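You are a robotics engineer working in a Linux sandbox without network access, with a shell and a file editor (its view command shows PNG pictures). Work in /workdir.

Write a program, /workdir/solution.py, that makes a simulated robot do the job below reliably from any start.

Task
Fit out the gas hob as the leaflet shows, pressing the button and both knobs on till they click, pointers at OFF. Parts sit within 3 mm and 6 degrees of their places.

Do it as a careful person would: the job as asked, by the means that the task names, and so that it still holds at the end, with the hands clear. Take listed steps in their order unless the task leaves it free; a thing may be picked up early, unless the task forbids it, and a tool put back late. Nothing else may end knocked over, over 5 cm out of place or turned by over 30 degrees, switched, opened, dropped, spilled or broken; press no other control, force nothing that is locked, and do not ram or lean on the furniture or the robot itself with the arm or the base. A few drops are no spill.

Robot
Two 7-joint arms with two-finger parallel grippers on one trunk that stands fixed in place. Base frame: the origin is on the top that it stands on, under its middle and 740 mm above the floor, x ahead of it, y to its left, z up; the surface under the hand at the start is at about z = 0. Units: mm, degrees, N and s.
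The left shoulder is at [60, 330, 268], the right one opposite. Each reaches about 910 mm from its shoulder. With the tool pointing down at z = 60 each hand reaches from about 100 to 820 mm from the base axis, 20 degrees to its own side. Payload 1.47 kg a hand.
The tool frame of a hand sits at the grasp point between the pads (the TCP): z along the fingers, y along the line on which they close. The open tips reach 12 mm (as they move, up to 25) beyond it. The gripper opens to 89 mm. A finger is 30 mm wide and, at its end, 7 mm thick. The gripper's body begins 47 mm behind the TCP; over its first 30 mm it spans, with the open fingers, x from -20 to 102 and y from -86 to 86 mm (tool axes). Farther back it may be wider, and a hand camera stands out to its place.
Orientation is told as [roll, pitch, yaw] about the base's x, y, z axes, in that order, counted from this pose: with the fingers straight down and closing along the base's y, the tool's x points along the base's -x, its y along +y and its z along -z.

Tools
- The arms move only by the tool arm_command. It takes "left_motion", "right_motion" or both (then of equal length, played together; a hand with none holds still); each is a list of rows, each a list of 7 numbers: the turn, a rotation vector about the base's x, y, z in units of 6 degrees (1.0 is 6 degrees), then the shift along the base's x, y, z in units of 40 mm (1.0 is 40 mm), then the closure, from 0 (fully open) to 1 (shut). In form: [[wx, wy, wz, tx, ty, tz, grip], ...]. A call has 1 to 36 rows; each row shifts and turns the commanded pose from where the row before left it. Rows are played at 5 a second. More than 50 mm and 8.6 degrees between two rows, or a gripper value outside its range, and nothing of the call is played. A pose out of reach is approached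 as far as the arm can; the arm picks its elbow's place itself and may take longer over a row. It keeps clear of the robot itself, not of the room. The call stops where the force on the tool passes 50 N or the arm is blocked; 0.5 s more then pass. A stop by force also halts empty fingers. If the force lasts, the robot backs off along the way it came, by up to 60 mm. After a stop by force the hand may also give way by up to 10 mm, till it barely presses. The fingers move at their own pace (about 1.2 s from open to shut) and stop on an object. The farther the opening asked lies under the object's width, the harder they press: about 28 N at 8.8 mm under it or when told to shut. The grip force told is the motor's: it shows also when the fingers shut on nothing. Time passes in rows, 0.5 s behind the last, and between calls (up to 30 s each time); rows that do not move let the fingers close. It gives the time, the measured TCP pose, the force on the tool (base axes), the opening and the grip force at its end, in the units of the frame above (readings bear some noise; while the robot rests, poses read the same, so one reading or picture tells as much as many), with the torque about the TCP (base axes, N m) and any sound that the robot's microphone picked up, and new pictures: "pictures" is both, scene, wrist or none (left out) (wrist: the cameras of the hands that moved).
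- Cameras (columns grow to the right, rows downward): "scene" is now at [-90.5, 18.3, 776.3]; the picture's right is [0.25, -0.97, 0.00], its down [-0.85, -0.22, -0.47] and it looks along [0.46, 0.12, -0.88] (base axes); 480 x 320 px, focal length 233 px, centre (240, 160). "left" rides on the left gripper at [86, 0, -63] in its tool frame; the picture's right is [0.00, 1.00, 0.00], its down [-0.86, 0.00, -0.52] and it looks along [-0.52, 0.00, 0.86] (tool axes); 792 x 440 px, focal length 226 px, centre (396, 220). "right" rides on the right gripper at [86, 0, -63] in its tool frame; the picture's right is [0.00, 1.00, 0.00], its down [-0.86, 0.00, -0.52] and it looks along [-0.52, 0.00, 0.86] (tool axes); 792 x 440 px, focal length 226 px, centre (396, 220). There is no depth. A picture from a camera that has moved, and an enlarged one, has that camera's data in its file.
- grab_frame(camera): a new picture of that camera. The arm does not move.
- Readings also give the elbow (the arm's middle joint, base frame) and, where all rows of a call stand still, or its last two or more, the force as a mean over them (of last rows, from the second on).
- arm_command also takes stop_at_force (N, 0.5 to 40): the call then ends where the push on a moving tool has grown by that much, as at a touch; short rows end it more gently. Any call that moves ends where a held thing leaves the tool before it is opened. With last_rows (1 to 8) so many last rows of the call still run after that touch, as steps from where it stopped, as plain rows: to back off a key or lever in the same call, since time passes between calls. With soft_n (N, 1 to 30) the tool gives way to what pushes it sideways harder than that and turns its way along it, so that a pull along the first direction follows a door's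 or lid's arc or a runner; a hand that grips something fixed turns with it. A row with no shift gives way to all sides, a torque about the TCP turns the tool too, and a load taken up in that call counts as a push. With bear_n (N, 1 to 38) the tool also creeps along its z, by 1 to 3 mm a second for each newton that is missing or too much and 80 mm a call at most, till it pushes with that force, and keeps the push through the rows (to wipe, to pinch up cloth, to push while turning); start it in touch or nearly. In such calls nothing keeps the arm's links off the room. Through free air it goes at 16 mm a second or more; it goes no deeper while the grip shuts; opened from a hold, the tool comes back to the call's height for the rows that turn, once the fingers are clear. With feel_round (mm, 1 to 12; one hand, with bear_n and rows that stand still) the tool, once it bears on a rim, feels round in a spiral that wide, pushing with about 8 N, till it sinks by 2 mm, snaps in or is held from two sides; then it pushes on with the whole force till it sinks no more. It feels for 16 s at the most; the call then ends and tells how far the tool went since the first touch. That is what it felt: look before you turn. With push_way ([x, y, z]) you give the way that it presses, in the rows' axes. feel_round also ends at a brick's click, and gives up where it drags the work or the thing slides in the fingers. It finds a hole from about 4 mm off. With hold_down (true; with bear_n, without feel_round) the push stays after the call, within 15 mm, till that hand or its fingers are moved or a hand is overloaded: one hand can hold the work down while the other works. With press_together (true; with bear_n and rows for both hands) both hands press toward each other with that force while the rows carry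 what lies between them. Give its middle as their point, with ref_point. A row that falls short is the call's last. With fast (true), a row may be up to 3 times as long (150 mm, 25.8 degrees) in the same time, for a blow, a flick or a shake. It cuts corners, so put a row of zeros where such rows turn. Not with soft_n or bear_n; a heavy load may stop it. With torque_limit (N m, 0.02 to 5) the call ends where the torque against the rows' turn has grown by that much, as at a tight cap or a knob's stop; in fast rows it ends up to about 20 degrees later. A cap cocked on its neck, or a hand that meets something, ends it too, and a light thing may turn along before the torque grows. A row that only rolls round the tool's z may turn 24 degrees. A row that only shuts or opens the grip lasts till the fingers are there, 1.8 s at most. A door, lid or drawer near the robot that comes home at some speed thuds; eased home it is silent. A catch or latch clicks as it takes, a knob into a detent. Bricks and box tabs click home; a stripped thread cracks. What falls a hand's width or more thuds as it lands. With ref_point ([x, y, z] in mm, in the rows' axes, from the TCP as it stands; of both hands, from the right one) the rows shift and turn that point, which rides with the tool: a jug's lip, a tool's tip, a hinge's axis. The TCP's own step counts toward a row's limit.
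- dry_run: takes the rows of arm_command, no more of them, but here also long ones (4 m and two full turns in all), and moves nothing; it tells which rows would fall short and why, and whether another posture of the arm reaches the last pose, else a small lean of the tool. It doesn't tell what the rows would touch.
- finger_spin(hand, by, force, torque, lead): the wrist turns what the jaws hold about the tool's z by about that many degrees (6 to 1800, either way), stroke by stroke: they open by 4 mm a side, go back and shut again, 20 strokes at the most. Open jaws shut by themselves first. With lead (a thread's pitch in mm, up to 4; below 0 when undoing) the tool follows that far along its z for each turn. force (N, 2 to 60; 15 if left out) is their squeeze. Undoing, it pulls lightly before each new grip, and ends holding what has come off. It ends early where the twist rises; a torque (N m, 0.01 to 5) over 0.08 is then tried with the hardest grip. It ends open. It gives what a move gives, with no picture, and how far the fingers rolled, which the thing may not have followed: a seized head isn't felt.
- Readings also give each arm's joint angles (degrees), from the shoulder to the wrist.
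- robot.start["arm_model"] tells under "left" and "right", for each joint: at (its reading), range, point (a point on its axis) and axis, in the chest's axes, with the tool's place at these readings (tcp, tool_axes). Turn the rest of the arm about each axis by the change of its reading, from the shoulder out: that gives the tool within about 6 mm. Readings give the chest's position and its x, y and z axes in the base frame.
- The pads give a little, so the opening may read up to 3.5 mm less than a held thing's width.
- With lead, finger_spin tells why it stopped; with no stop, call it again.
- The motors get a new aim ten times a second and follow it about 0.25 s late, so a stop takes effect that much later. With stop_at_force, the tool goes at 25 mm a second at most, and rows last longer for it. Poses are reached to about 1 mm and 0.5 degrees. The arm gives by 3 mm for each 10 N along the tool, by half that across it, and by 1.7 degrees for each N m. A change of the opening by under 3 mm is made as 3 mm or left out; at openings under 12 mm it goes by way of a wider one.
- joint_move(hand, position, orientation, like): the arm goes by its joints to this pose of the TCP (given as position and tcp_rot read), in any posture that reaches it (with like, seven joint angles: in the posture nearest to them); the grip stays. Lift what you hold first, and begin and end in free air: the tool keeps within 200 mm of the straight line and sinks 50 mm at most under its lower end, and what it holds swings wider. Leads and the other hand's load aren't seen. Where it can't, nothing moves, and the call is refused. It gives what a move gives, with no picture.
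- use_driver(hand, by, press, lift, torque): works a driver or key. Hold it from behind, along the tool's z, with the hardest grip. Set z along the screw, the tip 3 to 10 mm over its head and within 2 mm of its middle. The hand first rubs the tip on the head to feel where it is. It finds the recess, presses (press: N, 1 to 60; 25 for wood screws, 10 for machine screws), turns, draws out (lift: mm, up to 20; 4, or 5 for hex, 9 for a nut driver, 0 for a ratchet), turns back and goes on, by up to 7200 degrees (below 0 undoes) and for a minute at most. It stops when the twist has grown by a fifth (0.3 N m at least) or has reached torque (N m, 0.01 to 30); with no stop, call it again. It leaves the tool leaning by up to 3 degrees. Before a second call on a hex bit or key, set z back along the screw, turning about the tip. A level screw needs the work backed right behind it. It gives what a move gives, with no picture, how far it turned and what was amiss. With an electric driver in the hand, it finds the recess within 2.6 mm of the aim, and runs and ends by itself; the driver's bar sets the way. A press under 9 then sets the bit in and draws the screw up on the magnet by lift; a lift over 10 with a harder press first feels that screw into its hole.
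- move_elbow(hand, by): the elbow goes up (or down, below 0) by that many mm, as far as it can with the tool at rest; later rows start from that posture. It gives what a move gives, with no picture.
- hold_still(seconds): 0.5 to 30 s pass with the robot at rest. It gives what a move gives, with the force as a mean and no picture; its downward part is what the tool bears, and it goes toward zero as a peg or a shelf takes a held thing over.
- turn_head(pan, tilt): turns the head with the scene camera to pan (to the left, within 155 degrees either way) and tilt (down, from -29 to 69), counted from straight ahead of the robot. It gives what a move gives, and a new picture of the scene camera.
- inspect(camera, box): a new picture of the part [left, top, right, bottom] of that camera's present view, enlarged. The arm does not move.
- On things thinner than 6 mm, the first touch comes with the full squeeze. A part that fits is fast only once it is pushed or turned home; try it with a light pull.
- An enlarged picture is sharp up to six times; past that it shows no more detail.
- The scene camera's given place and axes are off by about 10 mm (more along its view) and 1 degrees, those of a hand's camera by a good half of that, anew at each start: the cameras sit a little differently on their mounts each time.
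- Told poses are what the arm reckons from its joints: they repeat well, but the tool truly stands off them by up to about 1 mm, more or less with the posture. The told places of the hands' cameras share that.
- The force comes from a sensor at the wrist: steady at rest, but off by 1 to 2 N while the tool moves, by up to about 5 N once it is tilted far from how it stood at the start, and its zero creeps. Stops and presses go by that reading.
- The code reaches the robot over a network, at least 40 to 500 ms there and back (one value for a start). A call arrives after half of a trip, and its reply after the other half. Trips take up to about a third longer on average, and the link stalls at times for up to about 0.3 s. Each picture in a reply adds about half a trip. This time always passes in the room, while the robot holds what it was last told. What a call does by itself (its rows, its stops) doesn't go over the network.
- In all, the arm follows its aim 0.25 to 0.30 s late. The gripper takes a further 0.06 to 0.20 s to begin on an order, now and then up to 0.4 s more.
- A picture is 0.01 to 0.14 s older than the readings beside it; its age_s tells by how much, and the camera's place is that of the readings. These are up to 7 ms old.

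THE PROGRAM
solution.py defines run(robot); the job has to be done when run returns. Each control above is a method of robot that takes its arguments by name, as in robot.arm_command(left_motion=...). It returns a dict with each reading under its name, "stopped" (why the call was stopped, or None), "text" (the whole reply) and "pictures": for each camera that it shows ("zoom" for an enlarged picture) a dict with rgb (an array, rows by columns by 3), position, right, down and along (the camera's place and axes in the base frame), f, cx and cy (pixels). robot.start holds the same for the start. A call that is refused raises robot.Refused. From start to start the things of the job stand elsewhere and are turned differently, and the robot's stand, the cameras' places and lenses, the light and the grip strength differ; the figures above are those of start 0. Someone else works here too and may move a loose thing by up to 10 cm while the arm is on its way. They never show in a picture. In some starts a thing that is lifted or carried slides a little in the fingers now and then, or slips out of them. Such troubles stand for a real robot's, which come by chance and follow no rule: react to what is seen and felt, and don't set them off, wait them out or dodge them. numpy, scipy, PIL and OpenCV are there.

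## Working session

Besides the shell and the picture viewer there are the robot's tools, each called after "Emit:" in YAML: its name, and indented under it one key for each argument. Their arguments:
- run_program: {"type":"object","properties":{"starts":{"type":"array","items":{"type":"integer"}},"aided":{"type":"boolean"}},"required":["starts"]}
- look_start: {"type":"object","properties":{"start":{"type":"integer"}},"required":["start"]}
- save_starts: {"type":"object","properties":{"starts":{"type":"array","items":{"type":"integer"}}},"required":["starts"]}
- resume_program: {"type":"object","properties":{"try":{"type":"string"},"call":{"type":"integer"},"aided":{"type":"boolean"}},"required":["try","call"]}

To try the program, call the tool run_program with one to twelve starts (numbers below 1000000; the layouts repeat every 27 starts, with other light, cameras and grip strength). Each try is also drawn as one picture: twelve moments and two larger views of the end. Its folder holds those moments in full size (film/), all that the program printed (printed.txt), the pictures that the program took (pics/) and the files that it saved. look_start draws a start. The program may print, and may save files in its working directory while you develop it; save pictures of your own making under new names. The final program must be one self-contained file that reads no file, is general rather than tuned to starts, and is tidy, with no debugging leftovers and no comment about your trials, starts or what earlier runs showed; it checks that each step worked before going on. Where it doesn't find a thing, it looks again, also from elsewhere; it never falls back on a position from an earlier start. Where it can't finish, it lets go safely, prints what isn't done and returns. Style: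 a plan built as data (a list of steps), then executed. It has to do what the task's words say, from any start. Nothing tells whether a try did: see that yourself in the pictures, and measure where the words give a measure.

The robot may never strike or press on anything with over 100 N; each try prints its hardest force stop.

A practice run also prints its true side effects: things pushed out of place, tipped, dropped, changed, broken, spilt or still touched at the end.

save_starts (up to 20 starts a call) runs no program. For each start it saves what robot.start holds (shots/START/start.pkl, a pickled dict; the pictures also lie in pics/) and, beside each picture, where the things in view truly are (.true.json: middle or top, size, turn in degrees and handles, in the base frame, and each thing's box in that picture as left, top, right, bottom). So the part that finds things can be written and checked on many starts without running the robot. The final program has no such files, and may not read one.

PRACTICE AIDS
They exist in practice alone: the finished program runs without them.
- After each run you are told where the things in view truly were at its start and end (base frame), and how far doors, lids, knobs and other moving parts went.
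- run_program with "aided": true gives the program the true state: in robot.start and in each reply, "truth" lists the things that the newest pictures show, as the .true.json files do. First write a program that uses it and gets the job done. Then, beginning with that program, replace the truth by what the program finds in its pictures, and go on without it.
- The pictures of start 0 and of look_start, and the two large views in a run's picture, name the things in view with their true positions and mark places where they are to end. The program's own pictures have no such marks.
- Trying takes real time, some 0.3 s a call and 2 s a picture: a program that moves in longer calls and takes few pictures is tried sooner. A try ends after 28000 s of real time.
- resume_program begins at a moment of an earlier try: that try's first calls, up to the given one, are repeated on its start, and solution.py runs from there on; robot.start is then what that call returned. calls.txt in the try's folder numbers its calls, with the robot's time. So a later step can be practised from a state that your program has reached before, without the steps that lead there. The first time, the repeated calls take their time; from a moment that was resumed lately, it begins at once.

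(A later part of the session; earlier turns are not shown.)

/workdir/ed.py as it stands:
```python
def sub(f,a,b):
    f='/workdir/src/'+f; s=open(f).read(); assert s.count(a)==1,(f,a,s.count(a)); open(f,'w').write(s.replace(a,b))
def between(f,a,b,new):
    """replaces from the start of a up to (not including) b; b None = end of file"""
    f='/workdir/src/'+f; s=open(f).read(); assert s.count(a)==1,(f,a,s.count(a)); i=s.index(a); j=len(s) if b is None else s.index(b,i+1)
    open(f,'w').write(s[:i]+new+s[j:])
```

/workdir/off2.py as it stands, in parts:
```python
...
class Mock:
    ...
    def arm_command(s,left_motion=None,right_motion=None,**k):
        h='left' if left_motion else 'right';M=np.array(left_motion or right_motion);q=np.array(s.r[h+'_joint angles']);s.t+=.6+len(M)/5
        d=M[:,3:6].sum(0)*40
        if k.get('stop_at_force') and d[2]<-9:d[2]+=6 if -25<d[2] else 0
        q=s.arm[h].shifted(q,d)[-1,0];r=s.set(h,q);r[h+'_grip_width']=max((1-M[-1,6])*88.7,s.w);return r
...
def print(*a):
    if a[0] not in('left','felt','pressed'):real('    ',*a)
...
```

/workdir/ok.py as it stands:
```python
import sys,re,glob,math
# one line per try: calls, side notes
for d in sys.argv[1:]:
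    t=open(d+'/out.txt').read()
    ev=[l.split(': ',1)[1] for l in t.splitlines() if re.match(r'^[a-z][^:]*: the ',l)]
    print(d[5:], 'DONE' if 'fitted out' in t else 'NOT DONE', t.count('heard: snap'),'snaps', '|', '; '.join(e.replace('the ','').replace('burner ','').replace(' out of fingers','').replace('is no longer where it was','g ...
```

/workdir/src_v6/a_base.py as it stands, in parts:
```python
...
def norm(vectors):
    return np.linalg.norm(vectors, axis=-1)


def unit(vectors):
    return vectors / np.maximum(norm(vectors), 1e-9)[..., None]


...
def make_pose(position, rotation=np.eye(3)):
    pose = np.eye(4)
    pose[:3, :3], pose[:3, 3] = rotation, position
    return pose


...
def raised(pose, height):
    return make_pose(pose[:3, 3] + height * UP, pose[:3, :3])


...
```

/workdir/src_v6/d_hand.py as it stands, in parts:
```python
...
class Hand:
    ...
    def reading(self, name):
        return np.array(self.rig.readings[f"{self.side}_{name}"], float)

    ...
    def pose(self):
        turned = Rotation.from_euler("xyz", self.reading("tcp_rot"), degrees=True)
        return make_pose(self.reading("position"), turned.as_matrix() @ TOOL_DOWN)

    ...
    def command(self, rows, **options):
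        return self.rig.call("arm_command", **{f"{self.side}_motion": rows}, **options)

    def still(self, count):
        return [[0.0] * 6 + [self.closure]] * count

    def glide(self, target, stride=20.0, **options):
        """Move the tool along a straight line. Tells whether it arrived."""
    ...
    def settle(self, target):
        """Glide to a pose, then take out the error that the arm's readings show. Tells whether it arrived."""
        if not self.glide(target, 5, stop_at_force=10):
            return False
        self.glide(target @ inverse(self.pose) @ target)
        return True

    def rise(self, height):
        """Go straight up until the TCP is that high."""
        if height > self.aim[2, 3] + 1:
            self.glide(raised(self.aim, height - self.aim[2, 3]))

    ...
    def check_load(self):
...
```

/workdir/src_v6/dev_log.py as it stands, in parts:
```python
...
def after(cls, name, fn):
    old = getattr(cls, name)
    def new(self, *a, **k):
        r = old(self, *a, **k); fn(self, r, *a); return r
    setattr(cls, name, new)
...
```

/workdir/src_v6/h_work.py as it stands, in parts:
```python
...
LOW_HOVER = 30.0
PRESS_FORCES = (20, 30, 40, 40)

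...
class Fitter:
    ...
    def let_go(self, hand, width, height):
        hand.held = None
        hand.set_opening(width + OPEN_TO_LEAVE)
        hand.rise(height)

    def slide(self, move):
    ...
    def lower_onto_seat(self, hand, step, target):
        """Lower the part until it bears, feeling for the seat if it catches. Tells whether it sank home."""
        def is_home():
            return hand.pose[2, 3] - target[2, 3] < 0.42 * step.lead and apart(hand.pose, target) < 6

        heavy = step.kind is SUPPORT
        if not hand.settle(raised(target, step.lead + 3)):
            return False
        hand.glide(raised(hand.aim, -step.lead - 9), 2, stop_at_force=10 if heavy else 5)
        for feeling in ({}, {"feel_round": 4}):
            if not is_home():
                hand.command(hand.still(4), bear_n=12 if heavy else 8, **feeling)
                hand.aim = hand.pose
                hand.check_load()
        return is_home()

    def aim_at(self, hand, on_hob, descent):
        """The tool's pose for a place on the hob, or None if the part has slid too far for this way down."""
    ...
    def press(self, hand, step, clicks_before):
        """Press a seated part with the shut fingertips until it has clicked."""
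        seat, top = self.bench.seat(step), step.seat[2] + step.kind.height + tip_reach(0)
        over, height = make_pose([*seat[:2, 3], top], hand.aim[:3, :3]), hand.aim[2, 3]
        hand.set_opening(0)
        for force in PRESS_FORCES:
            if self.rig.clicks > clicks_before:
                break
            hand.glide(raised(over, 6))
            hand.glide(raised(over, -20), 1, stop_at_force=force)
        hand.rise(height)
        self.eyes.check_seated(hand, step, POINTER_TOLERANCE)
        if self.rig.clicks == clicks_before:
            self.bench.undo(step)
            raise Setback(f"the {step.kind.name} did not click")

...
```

Emit:
resume_program:
  try: "046_start92"
  call: 415

```text
start 92: the program ran to its end; ended at 733 s after 8 calls; force stops 1, the hardest at 51 N; side effects: none; picture: runs/047_start92/film.png
truly, at the start (base frame, mm): gas hob middle [377.0, 312.0, 33.0], turned -47.0 degrees; large burner crown middle [458.0, 503.0, 10.0], turned -51.0 degrees; large burner cap middle [792.0, 646.0, 8.0], turned -130.0 degrees; pan support middle [886.0, 430.0, 24.0], turned -31.0 degrees; small burner crown middle [44.0, 162.0, 10.0], turned 135.0 degrees; small burner cap middle [152.0, 246.0, 8.0], turned 163.0 degrees; pan support middle [315.0, -1.0, 24.0], turned -132.0 degrees; hob knob middle [540.0, 609.0, 12.0], turned -66.0 degrees; hob knob middle [239.0, 212.0, 12.0], turned -79.0 degrees; spark button middle [135.0, 116.0, 9.0], turned -50.0 degrees; gas hob leaflet middle [694.0, 112.0, 133.0], turned -137.0 degrees
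truly, at the end (base frame, mm): gas hob middle [377.0, 312.0, 33.0], turned -47.0 degrees; large burner crown middle [286.0, 411.0, 57.0], turned -64.0 degrees; large burner cap middle [285.0, 412.0, 68.0], turned -145.0 degrees; pan support middle [843.0, 453.0, 24.0], turned -14.0 degrees; small burner cap middle [406.0, 280.0, 68.0], turned 61.0 degrees; pan support middle [406.0, 280.0, 66.0], turned -137.0 degrees; hob knob middle [554.0, 226.0, 56.0], turned -48.0 degrees; hob knob middle [500.0, 176.0, 57.0], turned -49.0 degrees; spark button middle [135.0, 116.0, 9.0], turned -50.0 degrees; gas hob leaflet middle [694.0, 112.0, 133.0], turned -137.0 degrees
709.5 [501.3, 176.2, 98.2] [0.0, 0.0, -47.2] F [0.4, 0.4, 1.0] T [-0.03, 0.07, 0.0] w 0.0 None None
[48.5, 48.2, 0.7, 67.6, -0.6, 64.2, -83.6]
713.9 [501.7, 176.5, 94.2] [0.0, 0.0, -47.1] F [0.4, 0.3, 2.0] T [0.02, 0.06, 0.01] w 0.0 None stopped in row 19 (right hand): the force on the tool changed by as much as was asked; the commanded pose now 
714.8 [501.3, 176.3, 98.5] [0.1, 0.0, -47.1] F [0.3, 0.4, 0.5] T [-0.03, 0.05, 0.0] w 0.0 None None
720.6 [501.9, 176.8, 94.2] [0.1, -0.1, -47.2] F [0.8, 0.1, 2.5] T [-0.01, 0.08, 0.01] w 0.0 None stopped in row 26 (right hand): the force on the tool changed by as much as was asked; the commanded pose now 
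721.5 [500.8, 176.5, 97.1] [0.1, -0.1, -47.1] F [0.5, 0.4, 0.5] T [-0.04, 0.09, 0.0] w 0.0 None None
727.4 [503.4, 178.4, 93.5] [0.8, -0.1, -47.2] F [-7.2, -8.4, 29.7] T [-0.32, 0.34, -0.01] w 0.0 None None
728.3 [503.3, 178.4, 93.5] [0.8, -0.1, -47.2] F [-4.3, -5.1, 22.9] T [-0.21, 0.26, -0.01] w 0.0 None None
732.4 [503.7, 178.5, 94.2] [0.6, -0.1, -47.2] F [0.0, -0.2, 4.8] T [-0.09, 0.11, 0.01] w 0.0 None stopped in row 18 (right hand): the force on the tool passed its limit at 51 N (the readings are from after th
733.3 [503.7, 178.6, 96.9] [0.7, -0.1, -47.2] F [0.4, 0.3, 0.5] T [-0.02, 0.07, 0.0] w 0.0 None None
```

```bash
cd /workdir && cat > solution.py <<'EOF'
def show(r, h):
    print(r['time_s'], r[h+'_position'], r[h+'_tcp_rot'], 'F', r[h+'_wrist_force'], 'T', r[h+'_wrist_torque'], 'w', r[h+'_grip_width'], r.get('heard'), str(r.get('stopped'))[:210])
def run(robot):
    s = robot.start
    h = min(('left','right'), key=lambda k: s[k+'_position'][2])
    show(s, h)
    def cmd(rows, **k):
        r = robot.arm_command(**{h+'_motion': rows}, **k); show(r, h); return r
    cmd([[0,0,0,0,0,-1/40,1]]*12, stop_at_force=3)
    for f in (15, 20, 25, 30, 34, 38):
        r = cmd([[0,0,0,0,0,0,1]]*8, bear_n=f)
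        if f == 15: print(r['text'])
        if r.get('heard'): break
    cmd([[0,0,0,0,0,0,1]])
    cmd([[0,0,0,0,0,0.5,1]])
EOF

```

```text
(no output)
```

Emit:
resume_program:
  try: "046_start92"
  call: 415

```text
start 92: the program ran to its end; ended at 727 s after 9 calls; force stops 0; side effects: hob knob2 is still touched; picture: runs/048_start92/film.png
truly, at the start (base frame, mm): gas hob middle [377.0, 312.0, 33.0], turned -47.0 degrees; large burner crown middle [458.0, 503.0, 10.0], turned -51.0 degrees; large burner cap middle [792.0, 646.0, 8.0], turned -130.0 degrees; pan support middle [886.0, 430.0, 24.0], turned -31.0 degrees; small burner crown middle [44.0, 162.0, 10.0], turned 135.0 degrees; small burner cap middle [152.0, 246.0, 8.0], turned 163.0 degrees; pan support middle [315.0, -1.0, 24.0], turned -132.0 degrees; hob knob middle [540.0, 609.0, 12.0], turned -66.0 degrees; hob knob middle [239.0, 212.0, 12.0], turned -79.0 degrees; spark button middle [135.0, 116.0, 9.0], turned -50.0 degrees; gas hob leaflet middle [694.0, 112.0, 133.0], turned -137.0 degrees
truly, at the end (base frame, mm): gas hob middle [377.0, 312.0, 33.0], turned -47.0 degrees; large burner cap middle [285.0, 412.0, 68.0], turned -145.0 degrees; pan support middle [843.0, 453.0, 24.0], turned -14.0 degrees; small burner cap middle [406.0, 280.0, 68.0], turned 61.0 degrees; pan support middle [406.0, 280.0, 66.0], turned -137.0 degrees; hob knob middle [554.0, 226.0, 56.0], turned -48.0 degrees; hob knob middle [500.0, 176.0, 57.0], turned -49.0 degrees; spark button middle [135.0, 116.0, 9.0], turned -50.0 degrees; gas hob leaflet middle [694.0, 112.0, 133.0], turned -137.0 degrees
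709.5 [501.3, 176.2, 98.2] [0.0, 0.0, -47.2] F [0.4, 0.4, 1.0] T [-0.03, 0.07, 0.0] w 0.0 None None
711.6 [501.2, 176.1, 94.3] [0.0, 0.0, -47.1] F [0.3, 0.1, 1.1] T [-0.02, 0.07, 0.0] w 0.0 None stopped in row 7 (right hand): the force on the tool changed by as much as was asked; the commanded pose now lies on the row's line, as far along as the tool got
713.9 [502.4, 177.7, 94.1] [0.5, 0.0, -47.2] F [-2.3, -3.3, 14.5] T [-0.15, 0.15, 0.0] w 0.0 None None
time_s: 713.9
left_position: [83.8, 318.9, 1154.3]
left_tcp_rot: [-179.8, 0.1, 154.8]
left_wrist_force: [-7.7, -0.6, 7.9]
left_mean force: [-7.79, -0.63, 7.85]
left_wrist_torque: [-0.08, 1.15, -0.02]
left_grip_width: 0.0
left_grasp_force: 20.5
left_joint angles: [-153.5, -15.2, -0.3, 40.4, -0.6, -25.1, -0.5]
left_elbow: [83.1, 318.1, 565.1]
right_position: [502.4, 177.7, 94.1]
right_tcp_rot: [0.5, 0.0, -47.2]
right_wrist_force: [-2.3, -3.3, 14.5]
right_mean force: [-2.03, -2.54, 12.58]
right_wrist_torque: [-0.15, 0.15, 0.0]
right_grip_width: 0.0
right_grasp_force: 22.0
right_joint angles: [48.4, 48.5, 0.9, 67.8, -0.8, 63.2, -83.5]
right_elbow: [228.2, -139.1, 422.9]
right joints allow a turn about the tool's z of: [280.0, -100.0]
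chest position: [-0.1, -0.0, 267.9]
chest axes: [[1.0, 0.0, 0.0002], [0.0, 1.0, 0.0001], [-0.0002, -0.0001, 1.0]]
head pan, tilt: [15.0, 51.9]
716.2 [502.6, 177.8, 94.0] [0.6, 0.0, -47.1] F [-4.6, -4.7, 19.7] T [-0.2, 0.21, -0.01] w 0.0 None None
718.5 [503.8, 178.8, 93.6] [0.9, 0.0, -47.2] F [-4.4, -5.9, 25.3] T [-0.26, 0.2, -0.01] w 0.0 None None
720.9 [503.8, 178.8, 93.5] [0.9, 0.0, -47.2] F [-6.3, -8.2, 29.5] T [-0.32, 0.27, -0.01] w 0.0 None None
723.2 [503.8, 178.9, 93.5] [0.8, 0.0, -47.2] F [-8.2, -10.5, 33.8] T [-0.38, 0.34, 0.0] w 0.0 None None
725.5 [503.8, 178.9, 93.4] [0.8, -0.1, -47.2] F [-10.3, -12.8, 38.2] T [-0.46, 0.38, 0.01] w 0.0 None None
726.4 [503.8, 178.9, 93.4] [0.8, -0.1, -47.2] F [-10.3, -12.8, 38.1] T [-0.46, 0.38, 0.01] w 0.0 None None
727.3 [503.4, 178.7, 94.0] [0.6, 0.2, -47.1] F [-0.2, 0.2, 12.5] T [-0.1, 0.09, 0.01] w 0.0 None None
```

```bash
cd /workdir && sed -i 's/bear_n=f)/bear_n=f, soft_n=1)/; s/        if f == 15.*//' solution.py && cat solution.py | tail -8
```

```text
        r = robot.arm_command(**{h+'_motion': rows}, **k); show(r, h); return r
    cmd([[0,0,0,0,0,-1/40,1]]*12, stop_at_force=3)
    for f in (15, 20, 25, 30, 34, 38):
        r = cmd([[0,0,0,0,0,0,1]]*8, bear_n=f, soft_n=1)

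        if r.get('heard'): break
    cmd([[0,0,0,0,0,0,1]])
    cmd([[0,0,0,0,0,0.5,1]])
```

Emit:
resume_program:
  try: "046_start92"
  call: 415

```text
start 92: the program ran to its end; ended at 723 s after 7 calls; force stops 0; side effects: hob knob2 is still touched; picture: runs/049_start92/film.png
truly, at the start (base frame, mm): gas hob middle [377.0, 312.0, 33.0], turned -47.0 degrees; large burner crown middle [458.0, 503.0, 10.0], turned -51.0 degrees; large burner cap middle [792.0, 646.0, 8.0], turned -130.0 degrees; pan support middle [886.0, 430.0, 24.0], turned -31.0 degrees; small burner crown middle [44.0, 162.0, 10.0], turned 135.0 degrees; small burner cap middle [152.0, 246.0, 8.0], turned 163.0 degrees; pan support middle [315.0, -1.0, 24.0], turned -132.0 degrees; hob knob middle [540.0, 609.0, 12.0], turned -66.0 degrees; hob knob middle [239.0, 212.0, 12.0], turned -79.0 degrees; spark button middle [135.0, 116.0, 9.0], turned -50.0 degrees; gas hob leaflet middle [694.0, 112.0, 133.0], turned -137.0 degrees
truly, at the end (base frame, mm): gas hob middle [377.0, 312.0, 33.0], turned -47.0 degrees; large burner cap middle [285.0, 412.0, 68.0], turned -145.0 degrees; pan support middle [843.0, 453.0, 24.0], turned -14.0 degrees; small burner cap middle [406.0, 280.0, 68.0], turned 61.0 degrees; pan support middle [406.0, 280.0, 66.0], turned -137.0 degrees; hob knob middle [554.0, 226.0, 56.0], turned -48.0 degrees; hob knob middle [500.0, 176.0, 56.0], turned -48.0 degrees; spark button middle [135.0, 116.0, 9.0], turned -50.0 degrees; gas hob leaflet middle [694.0, 112.0, 133.0], turned -137.0 degrees
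709.5 [501.3, 176.2, 98.2] [0.0, 0.0, -47.2] F [0.4, 0.4, 1.0] T [-0.03, 0.07, 0.0] w 0.0 None None
711.6 [501.2, 176.1, 94.3] [0.0, 0.0, -47.1] F [0.3, 0.1, 1.1] T [-0.02, 0.07, 0.0] w 0.0 None stopped in row 7 (right hand): the force on the tool changed by as much as was asked; the commanded pose now lies on the row's line, as far along as the tool got
713.9 [502.2, 177.3, 94.1] [0.6, 0.2, -47.1] F [0.4, 0.6, 14.6] T [-0.05, 0.08, 0.0] w 0.0 None None
716.2 [502.2, 177.3, 94.1] [0.7, -0.1, -47.1] F [0.0, 0.4, 19.1] T [-0.03, 0.1, 0.0] w 0.0 None None
718.5 [502.1, 177.3, 94.0] [0.8, -0.1, -47.2] F [0.3, 0.5, 24.3] T [-0.03, 0.08, -0.01] w 0.0 None None
720.9 [502.1, 177.3, 93.0] [0.6, 0.1, -47.2] F [-0.4, -1.0, 30.4] T [-0.14, 0.07, 0.02] w 0.0 snap None
721.8 [502.1, 177.3, 93.0] [0.6, 0.1, -47.2] F [-0.3, -1.0, 30.4] T [-0.14, 0.08, 0.02] w 0.0 None None
722.7 [498.4, 172.6, 93.1] [-0.4, 0.0, -47.1] F [3.2, 3.3, 6.5] T [0.04, -0.01, 0.03] w 0.0 None None
```

```bash
cd /workdir && grep -h "SHORT" runs/0[34]*/out.txt | cut -c1-330 | head -8; cat > solution.py <<'EOF'
def show(r, h):
    print(r['time_s'], r[h+'_position'], r[h+'_tcp_rot'], 'F', r[h+'_wrist_force'], 'T', r[h+'_wrist_torque'], 'w', r[h+'_grip_width'], r.get('heard'), str(r.get('stopped'))[:40])
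def run(robot):
    s = robot.start
    h = min(('left','right'), key=lambda k: s[k+'_position'][2])
    show(s, h)
    def cmd(rows, **k):
        r = robot.arm_command(**{h+'_motion': rows}, **k); show(r, h); return r
    cmd([[0,0,0,0,0,-1/40,1]]*12, stop_at_force=3)
    for f in (8, 20, 30, 38):
        r = cmd([[0,0,0,0,0,0,1]]*6, bear_n=f, soft_n=1)
    for f in (20, 8, 2):
        r = cmd([[0,0,0,0,0,0,1]]*4, bear_n=f, soft_n=1)
    cmd([[0,0,0,0,0,0.25,1]])
    r = cmd([[0,0,0,0,0,0,1]])
    print('direct ease')
    p = r[h+'_position']
    cmd([[0,0,0,(501.3-p[0])/40,(176.2-p[1])/40,(98.2-p[2])/40,1]])
    cmd([[0,0,0,0,0,-1/40,1]]*12, stop_at_force=3)
    for f in (20, 38, 2):
        r = cmd([[0,0,0,0,0,0,1]]*6, bear_n=f, soft_n=1)
    cmd([[0,0,0,0,0,0.25,1]])
    r = cmd([[0,0,0,0,0,0,1]])
    print('ease by a stop')
    p = r[h+'_position']
    cmd([[0,0,0,(501.3-p[0])/40,(176.2-p[1])/40,(98.2-p[2])/40,1]])
    cmd([[0,0,0,0,0,-1/40,1]]*12, stop_at_force=3)
    for f in (8, 20, 38):
        r = cmd([[0,0,0,0,0,0,1]]*6, bear_n=f, soft_n=1)
    cmd([[0,0,0,0,0,-1/40,1]]*12, stop_at_force=2)
    cmd([[0,0,0,0,0,0.25,1]])
    r = cmd([[0,0,0,0,0,0,1]])
    print([k for k in r if not k.startswith(('left','right'))])
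    r = cmd([[0,0,0,0,0,1,1]]*4)
    r = cmd([[0,0,0,0,1,0,1]]*8)
    print({k: r[k] for k in r if not k.startswith(('left','right','text','chest'))})
    print([l for l in r['text'].split('\n') if not l.startswith(('left_','right_','chest'))])
    r = cmd([[0,0,0,0,-1,0,1]]*1)
EOF

```

```text
   105 195.4 arm_command left [183.4, 644.0, 119.3] [10.1, -53.5, 18.2] w 80.4 left SHORT: row 3 (row 3: joint 7 at its end (1 is at the shoulder); short by 8.0 mm and 2.0 degrees)
   189 365.7 arm_command left [201.4, -262.1, 38.6] [0.2, -0.2, 104.5] w 62.4 left SHORT: row 6 (row 6: the arm would meet the robot's body; short by 5.0 mm and 0.0 degrees)
   271 437.9 arm_command left [626.7, 299.3, 124.9] [0.6, 48.5, -49.6] w 7.9 left SHORT: row 7 (row 7: the arm is stretched; short by 7.0 mm and 4.0 degrees)
   272 439.0 arm_command left [624.5, 299.4, 148.2] [0.6, 48.4, -49.6] w 7.9 left SHORT: row 2 (row 2: the arm is stretched; short by 9.0 mm and 0.0 degrees)
```

Emit:
resume_program:
  try: "046_start92"
  call: 415

```text
start 92: the program ran to its end; ended at 754 s after 28 calls; force stops 0; side effects: none; picture: runs/050_start92/film.png
truly, at the start (base frame, mm): gas hob middle [377.0, 312.0, 33.0], turned -47.0 degrees; large burner crown middle [458.0, 503.0, 10.0], turned -51.0 degrees; large burner cap middle [792.0, 646.0, 8.0], turned -130.0 degrees; pan support middle [886.0, 430.0, 24.0], turned -31.0 degrees; small burner crown middle [44.0, 162.0, 10.0], turned 135.0 degrees; small burner cap middle [152.0, 246.0, 8.0], turned 163.0 degrees; pan support middle [315.0, -1.0, 24.0], turned -132.0 degrees; hob knob middle [540.0, 609.0, 12.0], turned -66.0 degrees; hob knob middle [239.0, 212.0, 12.0], turned -79.0 degrees; spark button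 middle [135.0, 116.0, 9.0], turned -50.0 degrees; gas hob leaflet middle [694.0, 112.0, 133.0], turned -137.0 degrees
truly, at the end (base frame, mm): gas hob middle [377.0, 312.0, 33.0], turned -47.0 degrees; large burner cap middle [285.0, 412.0, 68.0], turned -145.0 degrees; pan support middle [843.0, 453.0, 24.0], turned -14.0 degrees; small burner crown middle [406.0, 280.0, 57.0], turned 23.0 degrees; small burner cap middle [406.0, 280.0, 68.0], turned 61.0 degrees; pan support middle [406.0, 280.0, 66.0], turned -137.0 degrees; hob knob middle [554.0, 226.0, 56.0], turned -48.0 degrees; hob knob middle [500.0, 176.0, 56.0], turned -48.0 degrees; spark button middle [135.0, 116.0, 9.0], turned -50.0 degrees; gas hob leaflet middle [694.0, 112.0, 133.0], turned -137.0 degrees
w 0.0 None None
725.5 [499.5, 174.0, 100.4] [-0.8, -0.1, -47.2] F [0.5, 0.4, 0.5] T [-0.03, 0.08, 0.0] w 0.0 None None
direct ease
726.4 [501.5, 175.7, 98.3] [-0.8, -0.1, -47.2] F [0.5, 0.2, 0.5] T [0.0, 0.09, 0.0] w 0.0 None None
728.9 [501.8, 176.0, 93.1] [-0.8, -0.1, -47.2] F [0.2, 0.1, 1.1] T [-0.03, 0.09, 0.0] w 0.0 None stopped in row 9 (right hand): the force
730.8 [502.0, 176.3, 93.0] [0.0, 0.0, -47.2] F [0.8, 0.4, 18.5] T [-0.02, 0.08, 0.01] w 0.0 None None
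732.7 [501.8, 176.1, 92.9] [0.8, 0.1, -47.2] F [0.8, 1.2, 35.3] T [-0.03, 0.09, 0.0] w 0.0 None None
734.6 [499.3, 172.9, 93.3] [-0.8, 0.1, -47.2] F [1.5, 1.1, 3.8] T [0.01, 0.01, 0.03] w 0.0 None None
735.5 [497.3, 171.3, 99.4] [-1.3, 0.3, -47.1] F [0.4, 0.4, 0.3] T [-0.03, 0.08, 0.01] w 0.0 None None
736.4 [497.6, 171.5, 99.8] [-1.3, 0.3, -47.1] F [0.5, 0.2, 0.4] T [-0.01, 0.08, 0.01] w 0.0 None None
ease by a stop
737.3 [501.4, 176.1, 98.4] [-1.3, 0.3, -47.1] F [0.3, 0.2, 0.6] T [0.0, 0.05, 0.0] w 0.0 None None
739.6 [501.5, 175.9, 93.1] [-1.3, 0.3, -47.2] F [0.2, 0.0, 1.2] T [-0.02, 0.07, 0.01] w 0.0 None stopped in row 8 (right hand): the force
741.5 [501.4, 176.1, 93.0] [-0.9, -0.1, -47.3] F [0.9, 0.7, 7.2] T [0.04, 0.05, 0.01] w 0.0 None None
743.4 [501.3, 175.9, 92.9] [-0.2, 0.0, -47.3] F [0.7, 0.3, 18.2] T [0.0, 0.02, 0.01] w 0.0 None None
745.3 [501.0, 175.7, 92.8] [0.6, 0.0, -47.3] F [1.0, 1.1, 35.1] T [-0.01, 0.08, 0.02] w 0.0 None None
746.5 [500.7, 175.5, 93.2] [0.5, 0.0, -47.4] F [0.1, -0.2, 1.3] T [-0.04, 0.07, 0.0] w 0.0 None stopped in row 2 (right hand): the force
747.4 [501.4, 175.5, 101.8] [0.5, 0.0, -47.3] F [0.4, 0.2, 0.3] T [-0.01, 0.08, 0.01] w 0.0 None None
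748.3 [501.5, 175.7, 102.3] [0.6, 0.0, -47.3] F [0.5, 0.2, 0.3] T [0.0, 0.08, 0.01] w 0.0 None None
['stopped', 'text', 'time_s', 'chest position', 'chest axes', 'head pan, tilt', 'pictures']
750.6 [501.3, 175.7, 261.0] [0.5, 0.0, -47.4] F [0.8, 0.1, 0.8] T [0.0, 0.14, 0.01] w 0.0 None None
752.4 [501.1, 189.4, 262.3] [0.6, 0.0, -47.4] F [0.5, 0.1, 0.5] T [0.01, 0.09, 0.01] w 0.0 None None
{'stopped': None, 'time_s': 752.4, 'head pan, tilt': [15.0, 51.9], 'pictures': {}}
['time_s: 752.4', 'right hand out of reach, approached as far as the arm can: row 1 (row 1: the arm is stretched; short by 27.0 mm and 0.0 degrees)', "right joints allow a turn about the tool's z of: [260.0, -90.0]", 'head pan, tilt: [15.0, 51.9]']
753.7 [500.9, 148.2, 262.8] [0.6, 0.0, -47.4] F [0.5, -0.1, 0.6] T [0.03, 0.09, 0.02] w 0.0 None None
```

```bash
cd /workdir && python3 - <<'EOF'
from ed import *
between('d_hand.py', '        arrived = not reply["stopped"] and norm', '    def settle(', '''        if reply["stopped"]:
            way = unit(target[:3, 3] - start)
            self.aim = make_pose(start + way * (way @ (self.pose[:3, 3] - start)), self.aim[:3, :3])
        else:
            self.aim = self.pose if "out of reach" in reply["text"] else target
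        self.check_load()
        return not reply["stopped"] and norm(self.pose[:3, 3] - target[:3, 3]) < 3

    def bear(self, force, **options):
        """Push along the tool with that force."""
        self.command(self.still(8), bear_n=force, **options)
        self.aim = self.pose
        self.check_load()

    def touch_down(self):
        """Go down until a light push stops the hand. The stop also relaxes an arm that bears on something."""
        self.glide(raised(self.aim, -14), 1, stop_at_force=3)

''')
EOF
cat ed.py; sed -n '/def glide/,/def rise/p' src/d_hand.py
```

```text
def sub(f,a,b):
    f='/workdir/src/'+f; s=open(f).read(); assert s.count(a)==1,(f,a,s.count(a)); open(f,'w').write(s.replace(a,b))
def between(f,a,b,new):
    """replaces from the start of a up to (not including) b; b None = end of file"""
    f='/workdir/src/'+f; s=open(f).read(); assert s.count(a)==1,(f,a,s.count(a)); i=s.index(a); j=len(s) if b is None else s.index(b,i+1)
    open(f,'w').write(s[:i]+new+s[j:])
    def glide(self, target, stride=20.0, **options):
        """Move the tool along a straight line. Tells whether it arrived."""
        start = self.aim[:3, 3]
        reply = self.command(self.rows_to(target, stride), **options)
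        if reply["stopped"]:
            way = unit(target[:3, 3] - start)
            self.aim = make_pose(start + way * (way @ (self.pose[:3, 3] - start)), self.aim[:3, :3])
        else:
            self.aim = self.pose if "out of reach" in reply["text"] else target
        self.check_load()
        return not reply["stopped"] and norm(self.pose[:3, 3] - target[:3, 3]) < 3

    def bear(self, force, **options):
        """Push along the tool with that force."""
        self.command(self.still(8), bear_n=force, **options)
        self.aim = self.pose
        self.check_load()

    def touch_down(self):
        """Go down until a light push stops the hand. The stop also relaxes an arm that bears on something."""
        self.glide(raised(self.aim, -14), 1, stop_at_force=3)

    def settle(self, target):
        """Glide to a pose, then take out the error that the arm's readings show. Tells whether it arrived."""
        if not self.glide(target, 5, stop_at_force=10):
            return False
        self.glide(target @ inverse(self.pose) @ target)
        return True

    def rise(self, height):
```

```bash
cd /workdir && python3 - <<'EOF'
from ed import *
sub('h_work.py', 'PRESS_FORCES = (20, 30, 40, 40)', 'PRESS_FORCES = (8, 18, 26, 33, 38, 38)')
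between('h_work.py', '        hand.glide(raised(hand.aim, -step.lead - 9)', '        return is_home()\n\n    def aim_at', '''        hand.glide(raised(hand.aim, -step.lead - 15), 2, stop_at_force=10 if heavy else 5)
        for feeling in ({}, {"feel_round": 4}):
            if not is_home():
                hand.bear(12 if heavy else 8, **feeling)
                hand.touch_down()
''')
between('h_work.py', '''        for force in PRESS_FORCES:''', '''        hand.rise(height)
        self.eyes.check_seated''', '''        hand.glide(raised(over, 6))
        hand.touch_down()
        for force in PRESS_FORCES:
            if self.rig.clicks == clicks_before:
                hand.bear(force, soft_n=1)      # giving way sideways keeps the push straight as the arm bends
        hand.touch_down()
''')
EOF
cat > src/dev_press.py <<'EOF'


# ======== development: log of pushes
def _bear_log(s, r, force, *a):
    print('   bear', force, s.reading('position'), s.reading('tcp_rot'), s.reading('wrist_force'), s.rig.readings.get('heard') or '')
after(Hand, 'bear', _bear_log)
after(Hand, 'touch_down', lambda s, r: print('   touch', s.reading('position'), s.reading('wrist_force'), 'stopped' if s.rig.readings['stopped'] else 'NO STOP'))
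EOF
python3 build.py log press && sed -n '/def press/,/def next_move/p' src/h_work.py
```

```text
    def press(self, hand, step, clicks_before):
        """Press a seated part with the shut fingertips until it has clicked."""
        seat, top = self.bench.seat(step), step.seat[2] + step.kind.height + tip_reach(0)
        over, height = make_pose([*seat[:2, 3], top], hand.aim[:3, :3]), hand.aim[2, 3]
        hand.set_opening(0)
        hand.glide(raised(over, 6))
        hand.touch_down()
        for force in PRESS_FORCES:
            if self.rig.clicks == clicks_before:
                hand.bear(force, soft_n=1)      # giving way sideways keeps the push straight as the arm bends
        hand.touch_down()
        hand.rise(height)
        self.eyes.check_seated(hand, step, POINTER_TOLERANCE)
        if self.rig.clicks == clicks_before:
            self.bench.undo(step)
            raise Setback(f"the {step.kind.name} did not click")

    def next_move(self, step):
```

Emit:
run_program:
  starts: [84,92,72,93,94,95,96,97]

```text
start 84: the program ran to its end; ended at 577 s after 387 calls; force stops 0; side effects: none; picture: runs/051_start84/film.png
truly, at the start (base frame, mm): gas hob middle [324.0, 105.0, 33.0], turned -86.0 degrees; large burner cap middle [56.0, 133.0, 8.0], turned 143.0 degrees; pan support middle [487.0, 480.0, 24.0], turned -148.0 degrees; small burner crown middle [93.0, -127.0, 10.0], turned -85.0 degrees; small burner cap middle [218.0, -255.0, 8.0], turned -90.0 degrees; pan support middle [482.0, -246.0, 24.0], turned 110.0 degrees; hob knob middle [156.0, 258.0, 12.0], turned -71.0 degrees; hob knob middle [332.0, -268.0, 12.0], turned -31.0 degrees; spark button middle [239.0, -200.0, 9.0], turned -22.0 degrees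; gas hob leaflet middle [659.0, 106.0, 133.0], turned -91.0 degrees
truly, at the end (base frame, mm): gas hob middle [324.0, 105.0, 33.0], turned -86.0 degrees; large burner cap middle [315.0, 240.0, 68.0], turned 103.0 degrees; pan support middle [315.0, 239.0, 66.0], turned -86.0 degrees; small burner crown middle [328.0, 63.0, 57.0], turned -10.0 degrees; small burner cap middle [328.0, 63.0, 68.0], turned -40.0 degrees; pan support middle [327.0, 63.0, 66.0], turned -175.0 degrees; hob knob middle [336.0, -78.0, 56.0], turned -86.0 degrees; hob knob middle [409.0, -73.0, 56.0], turned -85.0 degrees; spark button middle [264.0, -83.0, 53.0], turned -18.0 degrees; gas hob leaflet middle [659.0, 106.0, 133.0], turned -91.0 degrees

start 92: the program ran to its end; ended at 789 s after 481 calls; force stops 0; side effects: none; picture: runs/051_start92/film.png
truly, at the start (base frame, mm): gas hob middle [377.0, 312.0, 33.0], turned -47.0 degrees; large burner crown middle [458.0, 503.0, 10.0], turned -51.0 degrees; large burner cap middle [792.0, 646.0, 8.0], turned -130.0 degrees; pan support middle [886.0, 430.0, 24.0], turned -31.0 degrees; small burner crown middle [44.0, 162.0, 10.0], turned 135.0 degrees; small burner cap middle [152.0, 246.0, 8.0], turned 163.0 degrees; pan support middle [315.0, -1.0, 24.0], turned -132.0 degrees; hob knob middle [540.0, 609.0, 12.0], turned -66.0 degrees; hob knob middle [239.0, 212.0, 12.0], turned -79.0 degrees; spark button middle [135.0, 116.0, 9.0], turned -50.0 degrees; gas hob leaflet middle [694.0, 112.0, 133.0], turned -137.0 degrees
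truly, at the end (base frame, mm): gas hob middle [377.0, 312.0, 33.0], turned -47.0 degrees; large burner crown middle [286.0, 411.0, 57.0], turned -58.0 degrees; large burner cap middle [287.0, 411.0, 68.0], turned -146.0 degrees; pan support middle [285.0, 411.0, 66.0], turned 133.0 degrees; small burner crown middle [405.0, 281.0, 57.0], turned 132.0 degrees; small burner cap middle [405.0, 281.0, 68.0], turned 121.0 degrees; pan support middle [405.0, 280.0, 66.0], turned -137.0 degrees; hob knob middle [554.0, 226.0, 56.0], turned -47.0 degrees; hob knob middle [500.0, 176.0, 56.0], turned -49.0 degrees; spark button middle [447.0, 127.0, 53.0], turned -83.0 degrees; gas hob leaflet middle [694.0, 112.0, 133.0], turned -137.0 degrees

start 72: the program ran to its end; ended at 571 s after 356 calls; force stops 0; side effects: none; picture: runs/051_start72/film.png
truly, at the start (base frame, mm): gas hob middle [330.0, 271.0, 33.0], turned -94.0 degrees; large burner crown middle [506.0, 355.0, 10.0], turned 96.0 degrees; pan support middle [410.0, 643.0, 24.0], turned 84.0 degrees; small burner crown middle [117.0, 194.0, 10.0], turned 20.0 degrees; small burner cap middle [204.0, -84.0, 8.0], turned 47.0 degrees; pan support middle [506.0, -97.0, 24.0], turned 11.0 degrees; hob knob middle [160.0, 1.0, 12.0], turned -129.0 degrees; spark button middle [368.0, -157.0, 9.0], turned -122.0 degrees; gas hob leaflet middle [678.0, 285.0, 133.0], turned -95.0 degrees
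truly, at the end (base frame, mm): gas hob middle [330.0, 271.0, 33.0], turned -94.0 degrees; large burner crown middle [341.0, 406.0, 57.0], turned 116.0 degrees; large burner cap middle [341.0, 405.0, 68.0], turned -53.0 degrees; pan support middle [328.0, 229.0, 66.0], turned -4.0 degrees; small burner crown middle [328.0, 229.0, 57.0], turned -35.0 degrees; small burner cap middle [327.0, 229.0, 68.0], turned 104.0 degrees; pan support middle [341.0, 405.0, 66.0], turned 176.0 degrees; hob knob middle [314.0, 89.0, 56.0], turned -94.0 degrees; hob knob middle [388.0, 83.0, 56.0], turned -93.0 degrees; spark button middle [242.0, 94.0, 53.0], turned -105.0 degrees; gas hob leaflet middle [678.0, 285.0, 133.0], turned -95.0 degrees

start 93: the program ran to its end; ended at 552 s after 351 calls; force stops 0; side effects: none; picture: runs/051_start93/film.png
truly, at the start (base frame, mm): gas hob middle [327.0, 301.0, 33.0], turned -98.0 degrees; large burner crown middle [147.0, 589.0, 10.0], turned -84.0 degrees; large burner cap middle [176.0, 715.0, 8.0], turned 173.0 degrees; pan support middle [427.0, 672.0, 24.0], turned 25.0 degrees; small burner crown middle [118.0, -133.0, 10.0], turned 148.0 degrees; small burner cap middle [106.0, 121.0, 8.0], turned -43.0 degrees; pan support middle [545.0, -80.0, 24.0], turned 60.0 degrees; hob knob middle [126.0, 463.0, 12.0], turned -157.0 degrees; hob knob middle [96.0, -53.0, 12.0], turned 27.0 degrees; spark button middle [292.0, -13.0, 9.0], turned -144.0 degrees; gas hob leaflet middle [604.0, 321.0, 133.0], turned -95.0 degrees
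truly, at the end (base frame, mm): gas hob middle [327.0, 301.0, 33.0], turned -98.0 degrees; large burner crown middle [347.0, 435.0, 57.0], turned -144.0 degrees; large burner cap middle [348.0, 435.0, 68.0], turned 119.0 degrees; pan support middle [347.0, 435.0, 66.0], turned -9.0 degrees; small burner crown middle [321.0, 260.0, 57.0], turned -159.0 degrees; small burner cap middle [321.0, 261.0, 68.0], turned -110.0 degrees; pan support middle [321.0, 260.0, 66.0], turned 172.0 degrees; hob knob middle [298.0, 121.0, 56.0], turned -99.0 degrees; hob knob middle [371.0, 110.0, 56.0], turned -99.0 degrees; spark button middle [227.0, 131.0, 53.0], turned -136.0 degrees; gas hob leaflet middle [604.0, 321.0, 133.0], turned -95.0 degrees

start 94: the program ran to its end; ended at 554 s after 362 calls; force stops 0; side effects: none; picture: runs/051_start94/film.png
truly, at the start (base frame, mm): gas hob middle [339.0, 176.0, 33.0], turned -98.0 degrees; large burner crown middle [319.0, 636.0, 10.0], turned -35.0 degrees; large burner cap middle [214.0, 491.0, 8.0], turned 142.0 degrees; pan support middle [499.0, 616.0, 24.0], turned 38.0 degrees; small burner crown middle [52.0, -95.0, 10.0], turned -17.0 degrees; small burner cap middle [156.0, -286.0, 8.0], turned 154.0 degrees; pan support middle [530.0, -173.0, 24.0], turned 85.0 degrees; hob knob middle [145.0, -27.0, 12.0], turned 38.0 degrees; spark button middle [376.0, -141.0, 9.0], turned 18.0 degrees; gas hob leaflet middle [633.0, 175.0, 133.0], turned -89.0 degrees
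truly, at the end (base frame, mm): gas hob middle [339.0, 176.0, 33.0], turned -98.0 degrees; large burner cap middle [358.0, 309.0, 68.0], turned 103.0 degrees; pan support middle [333.0, 134.0, 66.0], turned -98.0 degrees; small burner crown middle [334.0, 134.0, 57.0], turned -8.0 degrees; small burner cap middle [334.0, 134.0, 68.0], turned 116.0 degrees; pan support middle [357.0, 309.0, 66.0], turned 172.0 degrees; hob knob middle [312.0, -5.0, 56.0], turned -98.0 degrees; hob knob middle [385.0, -15.0, 56.0], turned -98.0 degrees; spark button middle [240.0, 5.0, 53.0], turned -6.0 degrees; gas hob leaflet middle [633.0, 175.0, 133.0], turned -89.0 degrees

start 95: the program ran to its end; ended at 471 s after 348 calls; force stops 0; side effects: none; picture: runs/051_start95/film.png
truly, at the start (base frame, mm): gas hob middle [294.0, 252.0, 33.0], turned -85.0 degrees; large burner crown middle [98.0, 540.0, 10.0], turned -78.0 degrees; large burner cap middle [134.0, 664.0, 8.0], turned 104.0 degrees; pan support middle [308.0, 588.0, 24.0], turned -85.0 degrees; small burner crown middle [92.0, -195.0, 10.0], turned 97.0 degrees; small burner cap middle [80.0, 103.0, 8.0], turned -80.0 degrees; pan support middle [417.0, -137.0, 24.0], turned 42.0 degrees; hob knob middle [335.0, 732.0, 12.0], turned 36.0 degrees; hob knob middle [98.0, -41.0, 12.0], turned -55.0 degrees; spark button middle [264.0, -53.0, 9.0], turned -71.0 degrees; gas hob leaflet middle [546.0, 257.0, 133.0], turned -84.0 degrees
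truly, at the end (base frame, mm): gas hob middle [294.0, 252.0, 33.0], turned -85.0 degrees; large burner cap middle [282.0, 387.0, 68.0], turned 51.0 degrees; pan support middle [283.0, 386.0, 66.0], turned -85.0 degrees; small burner cap middle [299.0, 211.0, 68.0], turned -134.0 degrees; pan support middle [298.0, 210.0, 66.0], turned -175.0 degrees; hob knob middle [383.0, 77.0, 56.0], turned -85.0 degrees; hob knob middle [309.0, 70.0, 56.0], turned -85.0 degrees; spark button middle [237.0, 63.0, 53.0], turned -49.0 degrees; gas hob leaflet middle [546.0, 257.0, 133.0], turned -84.0 degrees

start 96: the program ran to its end; ended at 445 s after 328 calls; force stops 0; side effects: none; picture: runs/051_start96/film.png
truly, at the start (base frame, mm): gas hob middle [287.0, 181.0, 33.0], turned -86.0 degrees; large burner crown middle [199.0, 456.0, 10.0], turned -168.0 degrees; large burner cap middle [190.0, 562.0, 8.0], turned 97.0 degrees; pan support middle [543.0, 550.0, 24.0], turned -36.0 degrees; small burner crown middle [130.0, -44.0, 10.0], turned -170.0 degrees; small burner cap middle [139.0, -179.0, 8.0], turned 36.0 degrees; pan support middle [440.0, -227.0, 24.0], turned -139.0 degrees; hob knob middle [451.0, 186.0, 12.0], turned 84.0 degrees; hob knob middle [219.0, -98.0, 12.0], turned -78.0 degrees; spark button middle [280.0, -213.0, 9.0], turned -36.0 degrees; gas hob leaflet middle [597.0, 148.0, 133.0], turned -88.0 degrees
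truly, at the end (base frame, mm): gas hob middle [287.0, 181.0, 33.0], turned -86.0 degrees; large burner crown middle [279.0, 315.0, 57.0], turned 123.0 degrees; large burner cap middle [279.0, 314.0, 68.0], turned 40.0 degrees; pan support middle [290.0, 139.0, 66.0], turned -176.0 degrees; small burner crown middle [291.0, 138.0, 57.0], turned -146.0 degrees; small burner cap middle [291.0, 138.0, 68.0], turned 85.0 degrees; pan support middle [279.0, 315.0, 66.0], turned -176.0 degrees; hob knob middle [296.0, -2.0, 56.0], turned -87.0 degrees; hob knob middle [370.0, 2.0, 56.0], turned -86.0 degrees; spark button middle [224.0, -7.0, 53.0], turned -18.0 degrees; gas hob leaflet middle [597.0, 148.0, 133.0], turned -88.0 degrees

start 97: the program ran to its end; ended at 721 s after 481 calls; force stops 0; side effects: none; picture: runs/051_start97/film.png
truly, at the start (base frame, mm): gas hob middle [484.0, 257.0, 33.0], turned -140.0 degrees; large burner crown middle [469.0, 555.0, 10.0], turned 7.0 degrees; large burner cap middle [772.0, 498.0, 8.0], turned 85.0 degrees; pan support middle [878.0, 315.0, 24.0], turned -140.0 degrees; small burner crown middle [286.0, 359.0, 10.0], turned -50.0 degrees; small burner cap middle [61.0, 225.0, 8.0], turned -169.0 degrees; pan support middle [316.0, -137.0, 24.0], turned -82.0 degrees; hob knob middle [633.0, 560.0, 12.0], turned 147.0 degrees; hob knob middle [251.0, 69.0, 12.0], turned -163.0 degrees; spark button middle [107.0, 88.0, 9.0], turned -159.0 degrees; gas hob leaflet middle [658.0, 18.0, 133.0], turned -131.0 degrees
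truly, at the end (base frame, mm): gas hob middle [484.0, 257.0, 33.0], turned -140.0 degrees; large burner crown middle [588.0, 345.0, 57.0], turned -49.0 degrees; large burner cap middle [588.0, 344.0, 68.0], turned 129.0 degrees; pan support middle [586.0, 344.0, 66.0], turned -50.0 degrees; small burner crown middle [452.0, 231.0, 57.0], turned -94.0 degrees; small burner cap middle [452.0, 231.0, 68.0], turned 6.0 degrees; pan support middle [452.0, 229.0, 66.0], turned 40.0 degrees; hob knob middle [343.0, 140.0, 56.0], turned -140.0 degrees; hob knob middle [391.0, 84.0, 56.0], turned -139.0 degrees; spark button middle [296.0, 195.0, 53.0], turned 176.0 degrees; gas hob leaflet middle [658.0, 18.0, 133.0], turned -131.0 degrees
```

```bash
cd /workdir; python3 ok.py runs/051_*; grep -h "bear \|NO STOP" runs/051_*/out.txt | grep -v "bear 8 \|bear 18 .*\] $" | cut -c1-110 | head -70; grep -h "bear 8 \|bear 12 " runs/051_*/out.txt | wc -l; grep -h "home False" runs/051_*/out.txt | wc -l; grep -h "stopped in row 2 " runs/051_start84/out.txt | tail -2 | cut -c1-300
```

```text
051_start72 DONE 3 snaps | pan support slipped
051_start84 DONE 3 snaps | pan support slipped
051_start92 DONE 3 snaps | small cap gone; small cap slipped; pan support slipped
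051_start93 DONE 3 snaps | pan support gone
051_start94 DONE 3 snaps | 
051_start95 DONE 3 snaps | spark button gone
051_start96 DONE 3 snaps | large crown gone; large crown gone
051_start97 DONE 3 snaps | large cap slipped; large cap slipped; pan support slipped
   bear 18 [387.   83.6  91.4] [  0.6   0.  146.5] [-1.7  0.3 19.4] snap
   bear 26 [313.   90.6  91.9] [-0.2  0.  72.2] [-0.7  0.4 27.5] snap
   bear 26 [241.4  94.4  85.6] [  0.1   0.5 131. ] [-0.3  0.5 25.5] snap
   bear 26 [410.  -72.2  93.1] [ -0.2   0.1 125.2] [ 1.1 -1.2 24.6] 
   bear 33 [410.  -72.   92.2] [ -0.2   0.  125.2] [ 0.4 -0.2 33. ] snap
   bear 26 [336.1 -77.4  92.4] [   0.3    0.  -131. ] [-0.8  0.1 26.1] snap
   bear 18 [264.3 -82.6  86. ] [ -0.1   0.1 109.3] [-0.1  1.5 17.5] snap
   bear 26 [554.  225.8  93.2] [  0.    0.  178.2] [ 1.1  0.1 24.4] 
   bear 33 [554.1 225.9  92.1] [  0.    0.  178.1] [ 0.4  0.2 33.4] snap
   bear 26 [502.2 175.5  93.9] [  1.3   0.2 -48.9] [-0.4 -0.9 25.6] 
   bear 33 [502.  175.2  92.9] [  1.3   0.2 -48.8] [-0.9 -0.6 33.2] snap
   bear 18 [447.9 126.8  86.8] [  -0.1    0.2 -137. ] [-0.4 -0.7 17.6] snap
   bear 26 [371.6 110.   93.2] [-0.3 -0.1 47.9] [-0.1  1.2 27.2] 
   bear 33 [370.8 110.5  91.9] [-0.6  0.  47.9] [ 0.2  0.1 31.9] snap
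   bear 18 [298.1 120.3  92.4] [-0.2  0.  67. ] [ 0.4  1.1 17.7] snap
   bear 26 [226.9 131.5  86.2] [  0.    0.6 126.9] [ 0.  -0.4 24.4] snap
   bear 18 [385.4 -15.8  92.4] [-0.4  0.  21.4] [-1.5  1.2 18.2] snap
   bear 26 [310.9  -5.   92.3] [  0.1   0.1 126.8] [-0.4  1.3 27.8] snap
   bear 26 [240.3   3.9  85.8] [-0.5  0.1 96.7] [ 1.  -0.5 24.6] snap
   bear 26 [383.4  76.   93.1] [ -0.1   0.  140.7] [ 0.5  1.5 25.8] 
   bear 33 [383.1  76.3  92.4] [ -0.2   0.  140.7] [ 0.5  0.7 32.3] snap
   bear 26 [308.6  68.6  92.3] [  0.3   0.2 155.2] [ 1.7 -0.1 24.8] snap
   bear 26 [238.1  64.1  86.2] [-0.2  0.6 95. ] [ 2.1  0.9 24.7] snap
   bear 26 [370.9   3.3  92.4] [ -0.3   0.  108.6] [-0.5  2.1 26.4] snap
   bear 26 [296.9  -2.9  93.3] [-0.3 -0.2 62.9] [ 0.3  1.6 25.8] 
   bear 33 [296.6  -2.3  92.4] [-0.6  0.1 62.8] [-0.8  0.4 32.4] snap
   bear 26 [225.   -6.8  86.2] [ -0.1   0.6 123.6] [-0.5  1.8 26.7] snap
   bear 26 [391.   85.2  92.7] [  0.    0.2 145. ] [-0.9  1.5 25.6] snap
   bear 26 [343.8 140.8  92.9] [  0.6   0.1 160.5] [-0.4  0.  23.8] snap
   bear 26 [297.4 196.1  86.4] [   0.7    0.  -110. ] [-0.6 -0.9 27.5] snap
55
0
```

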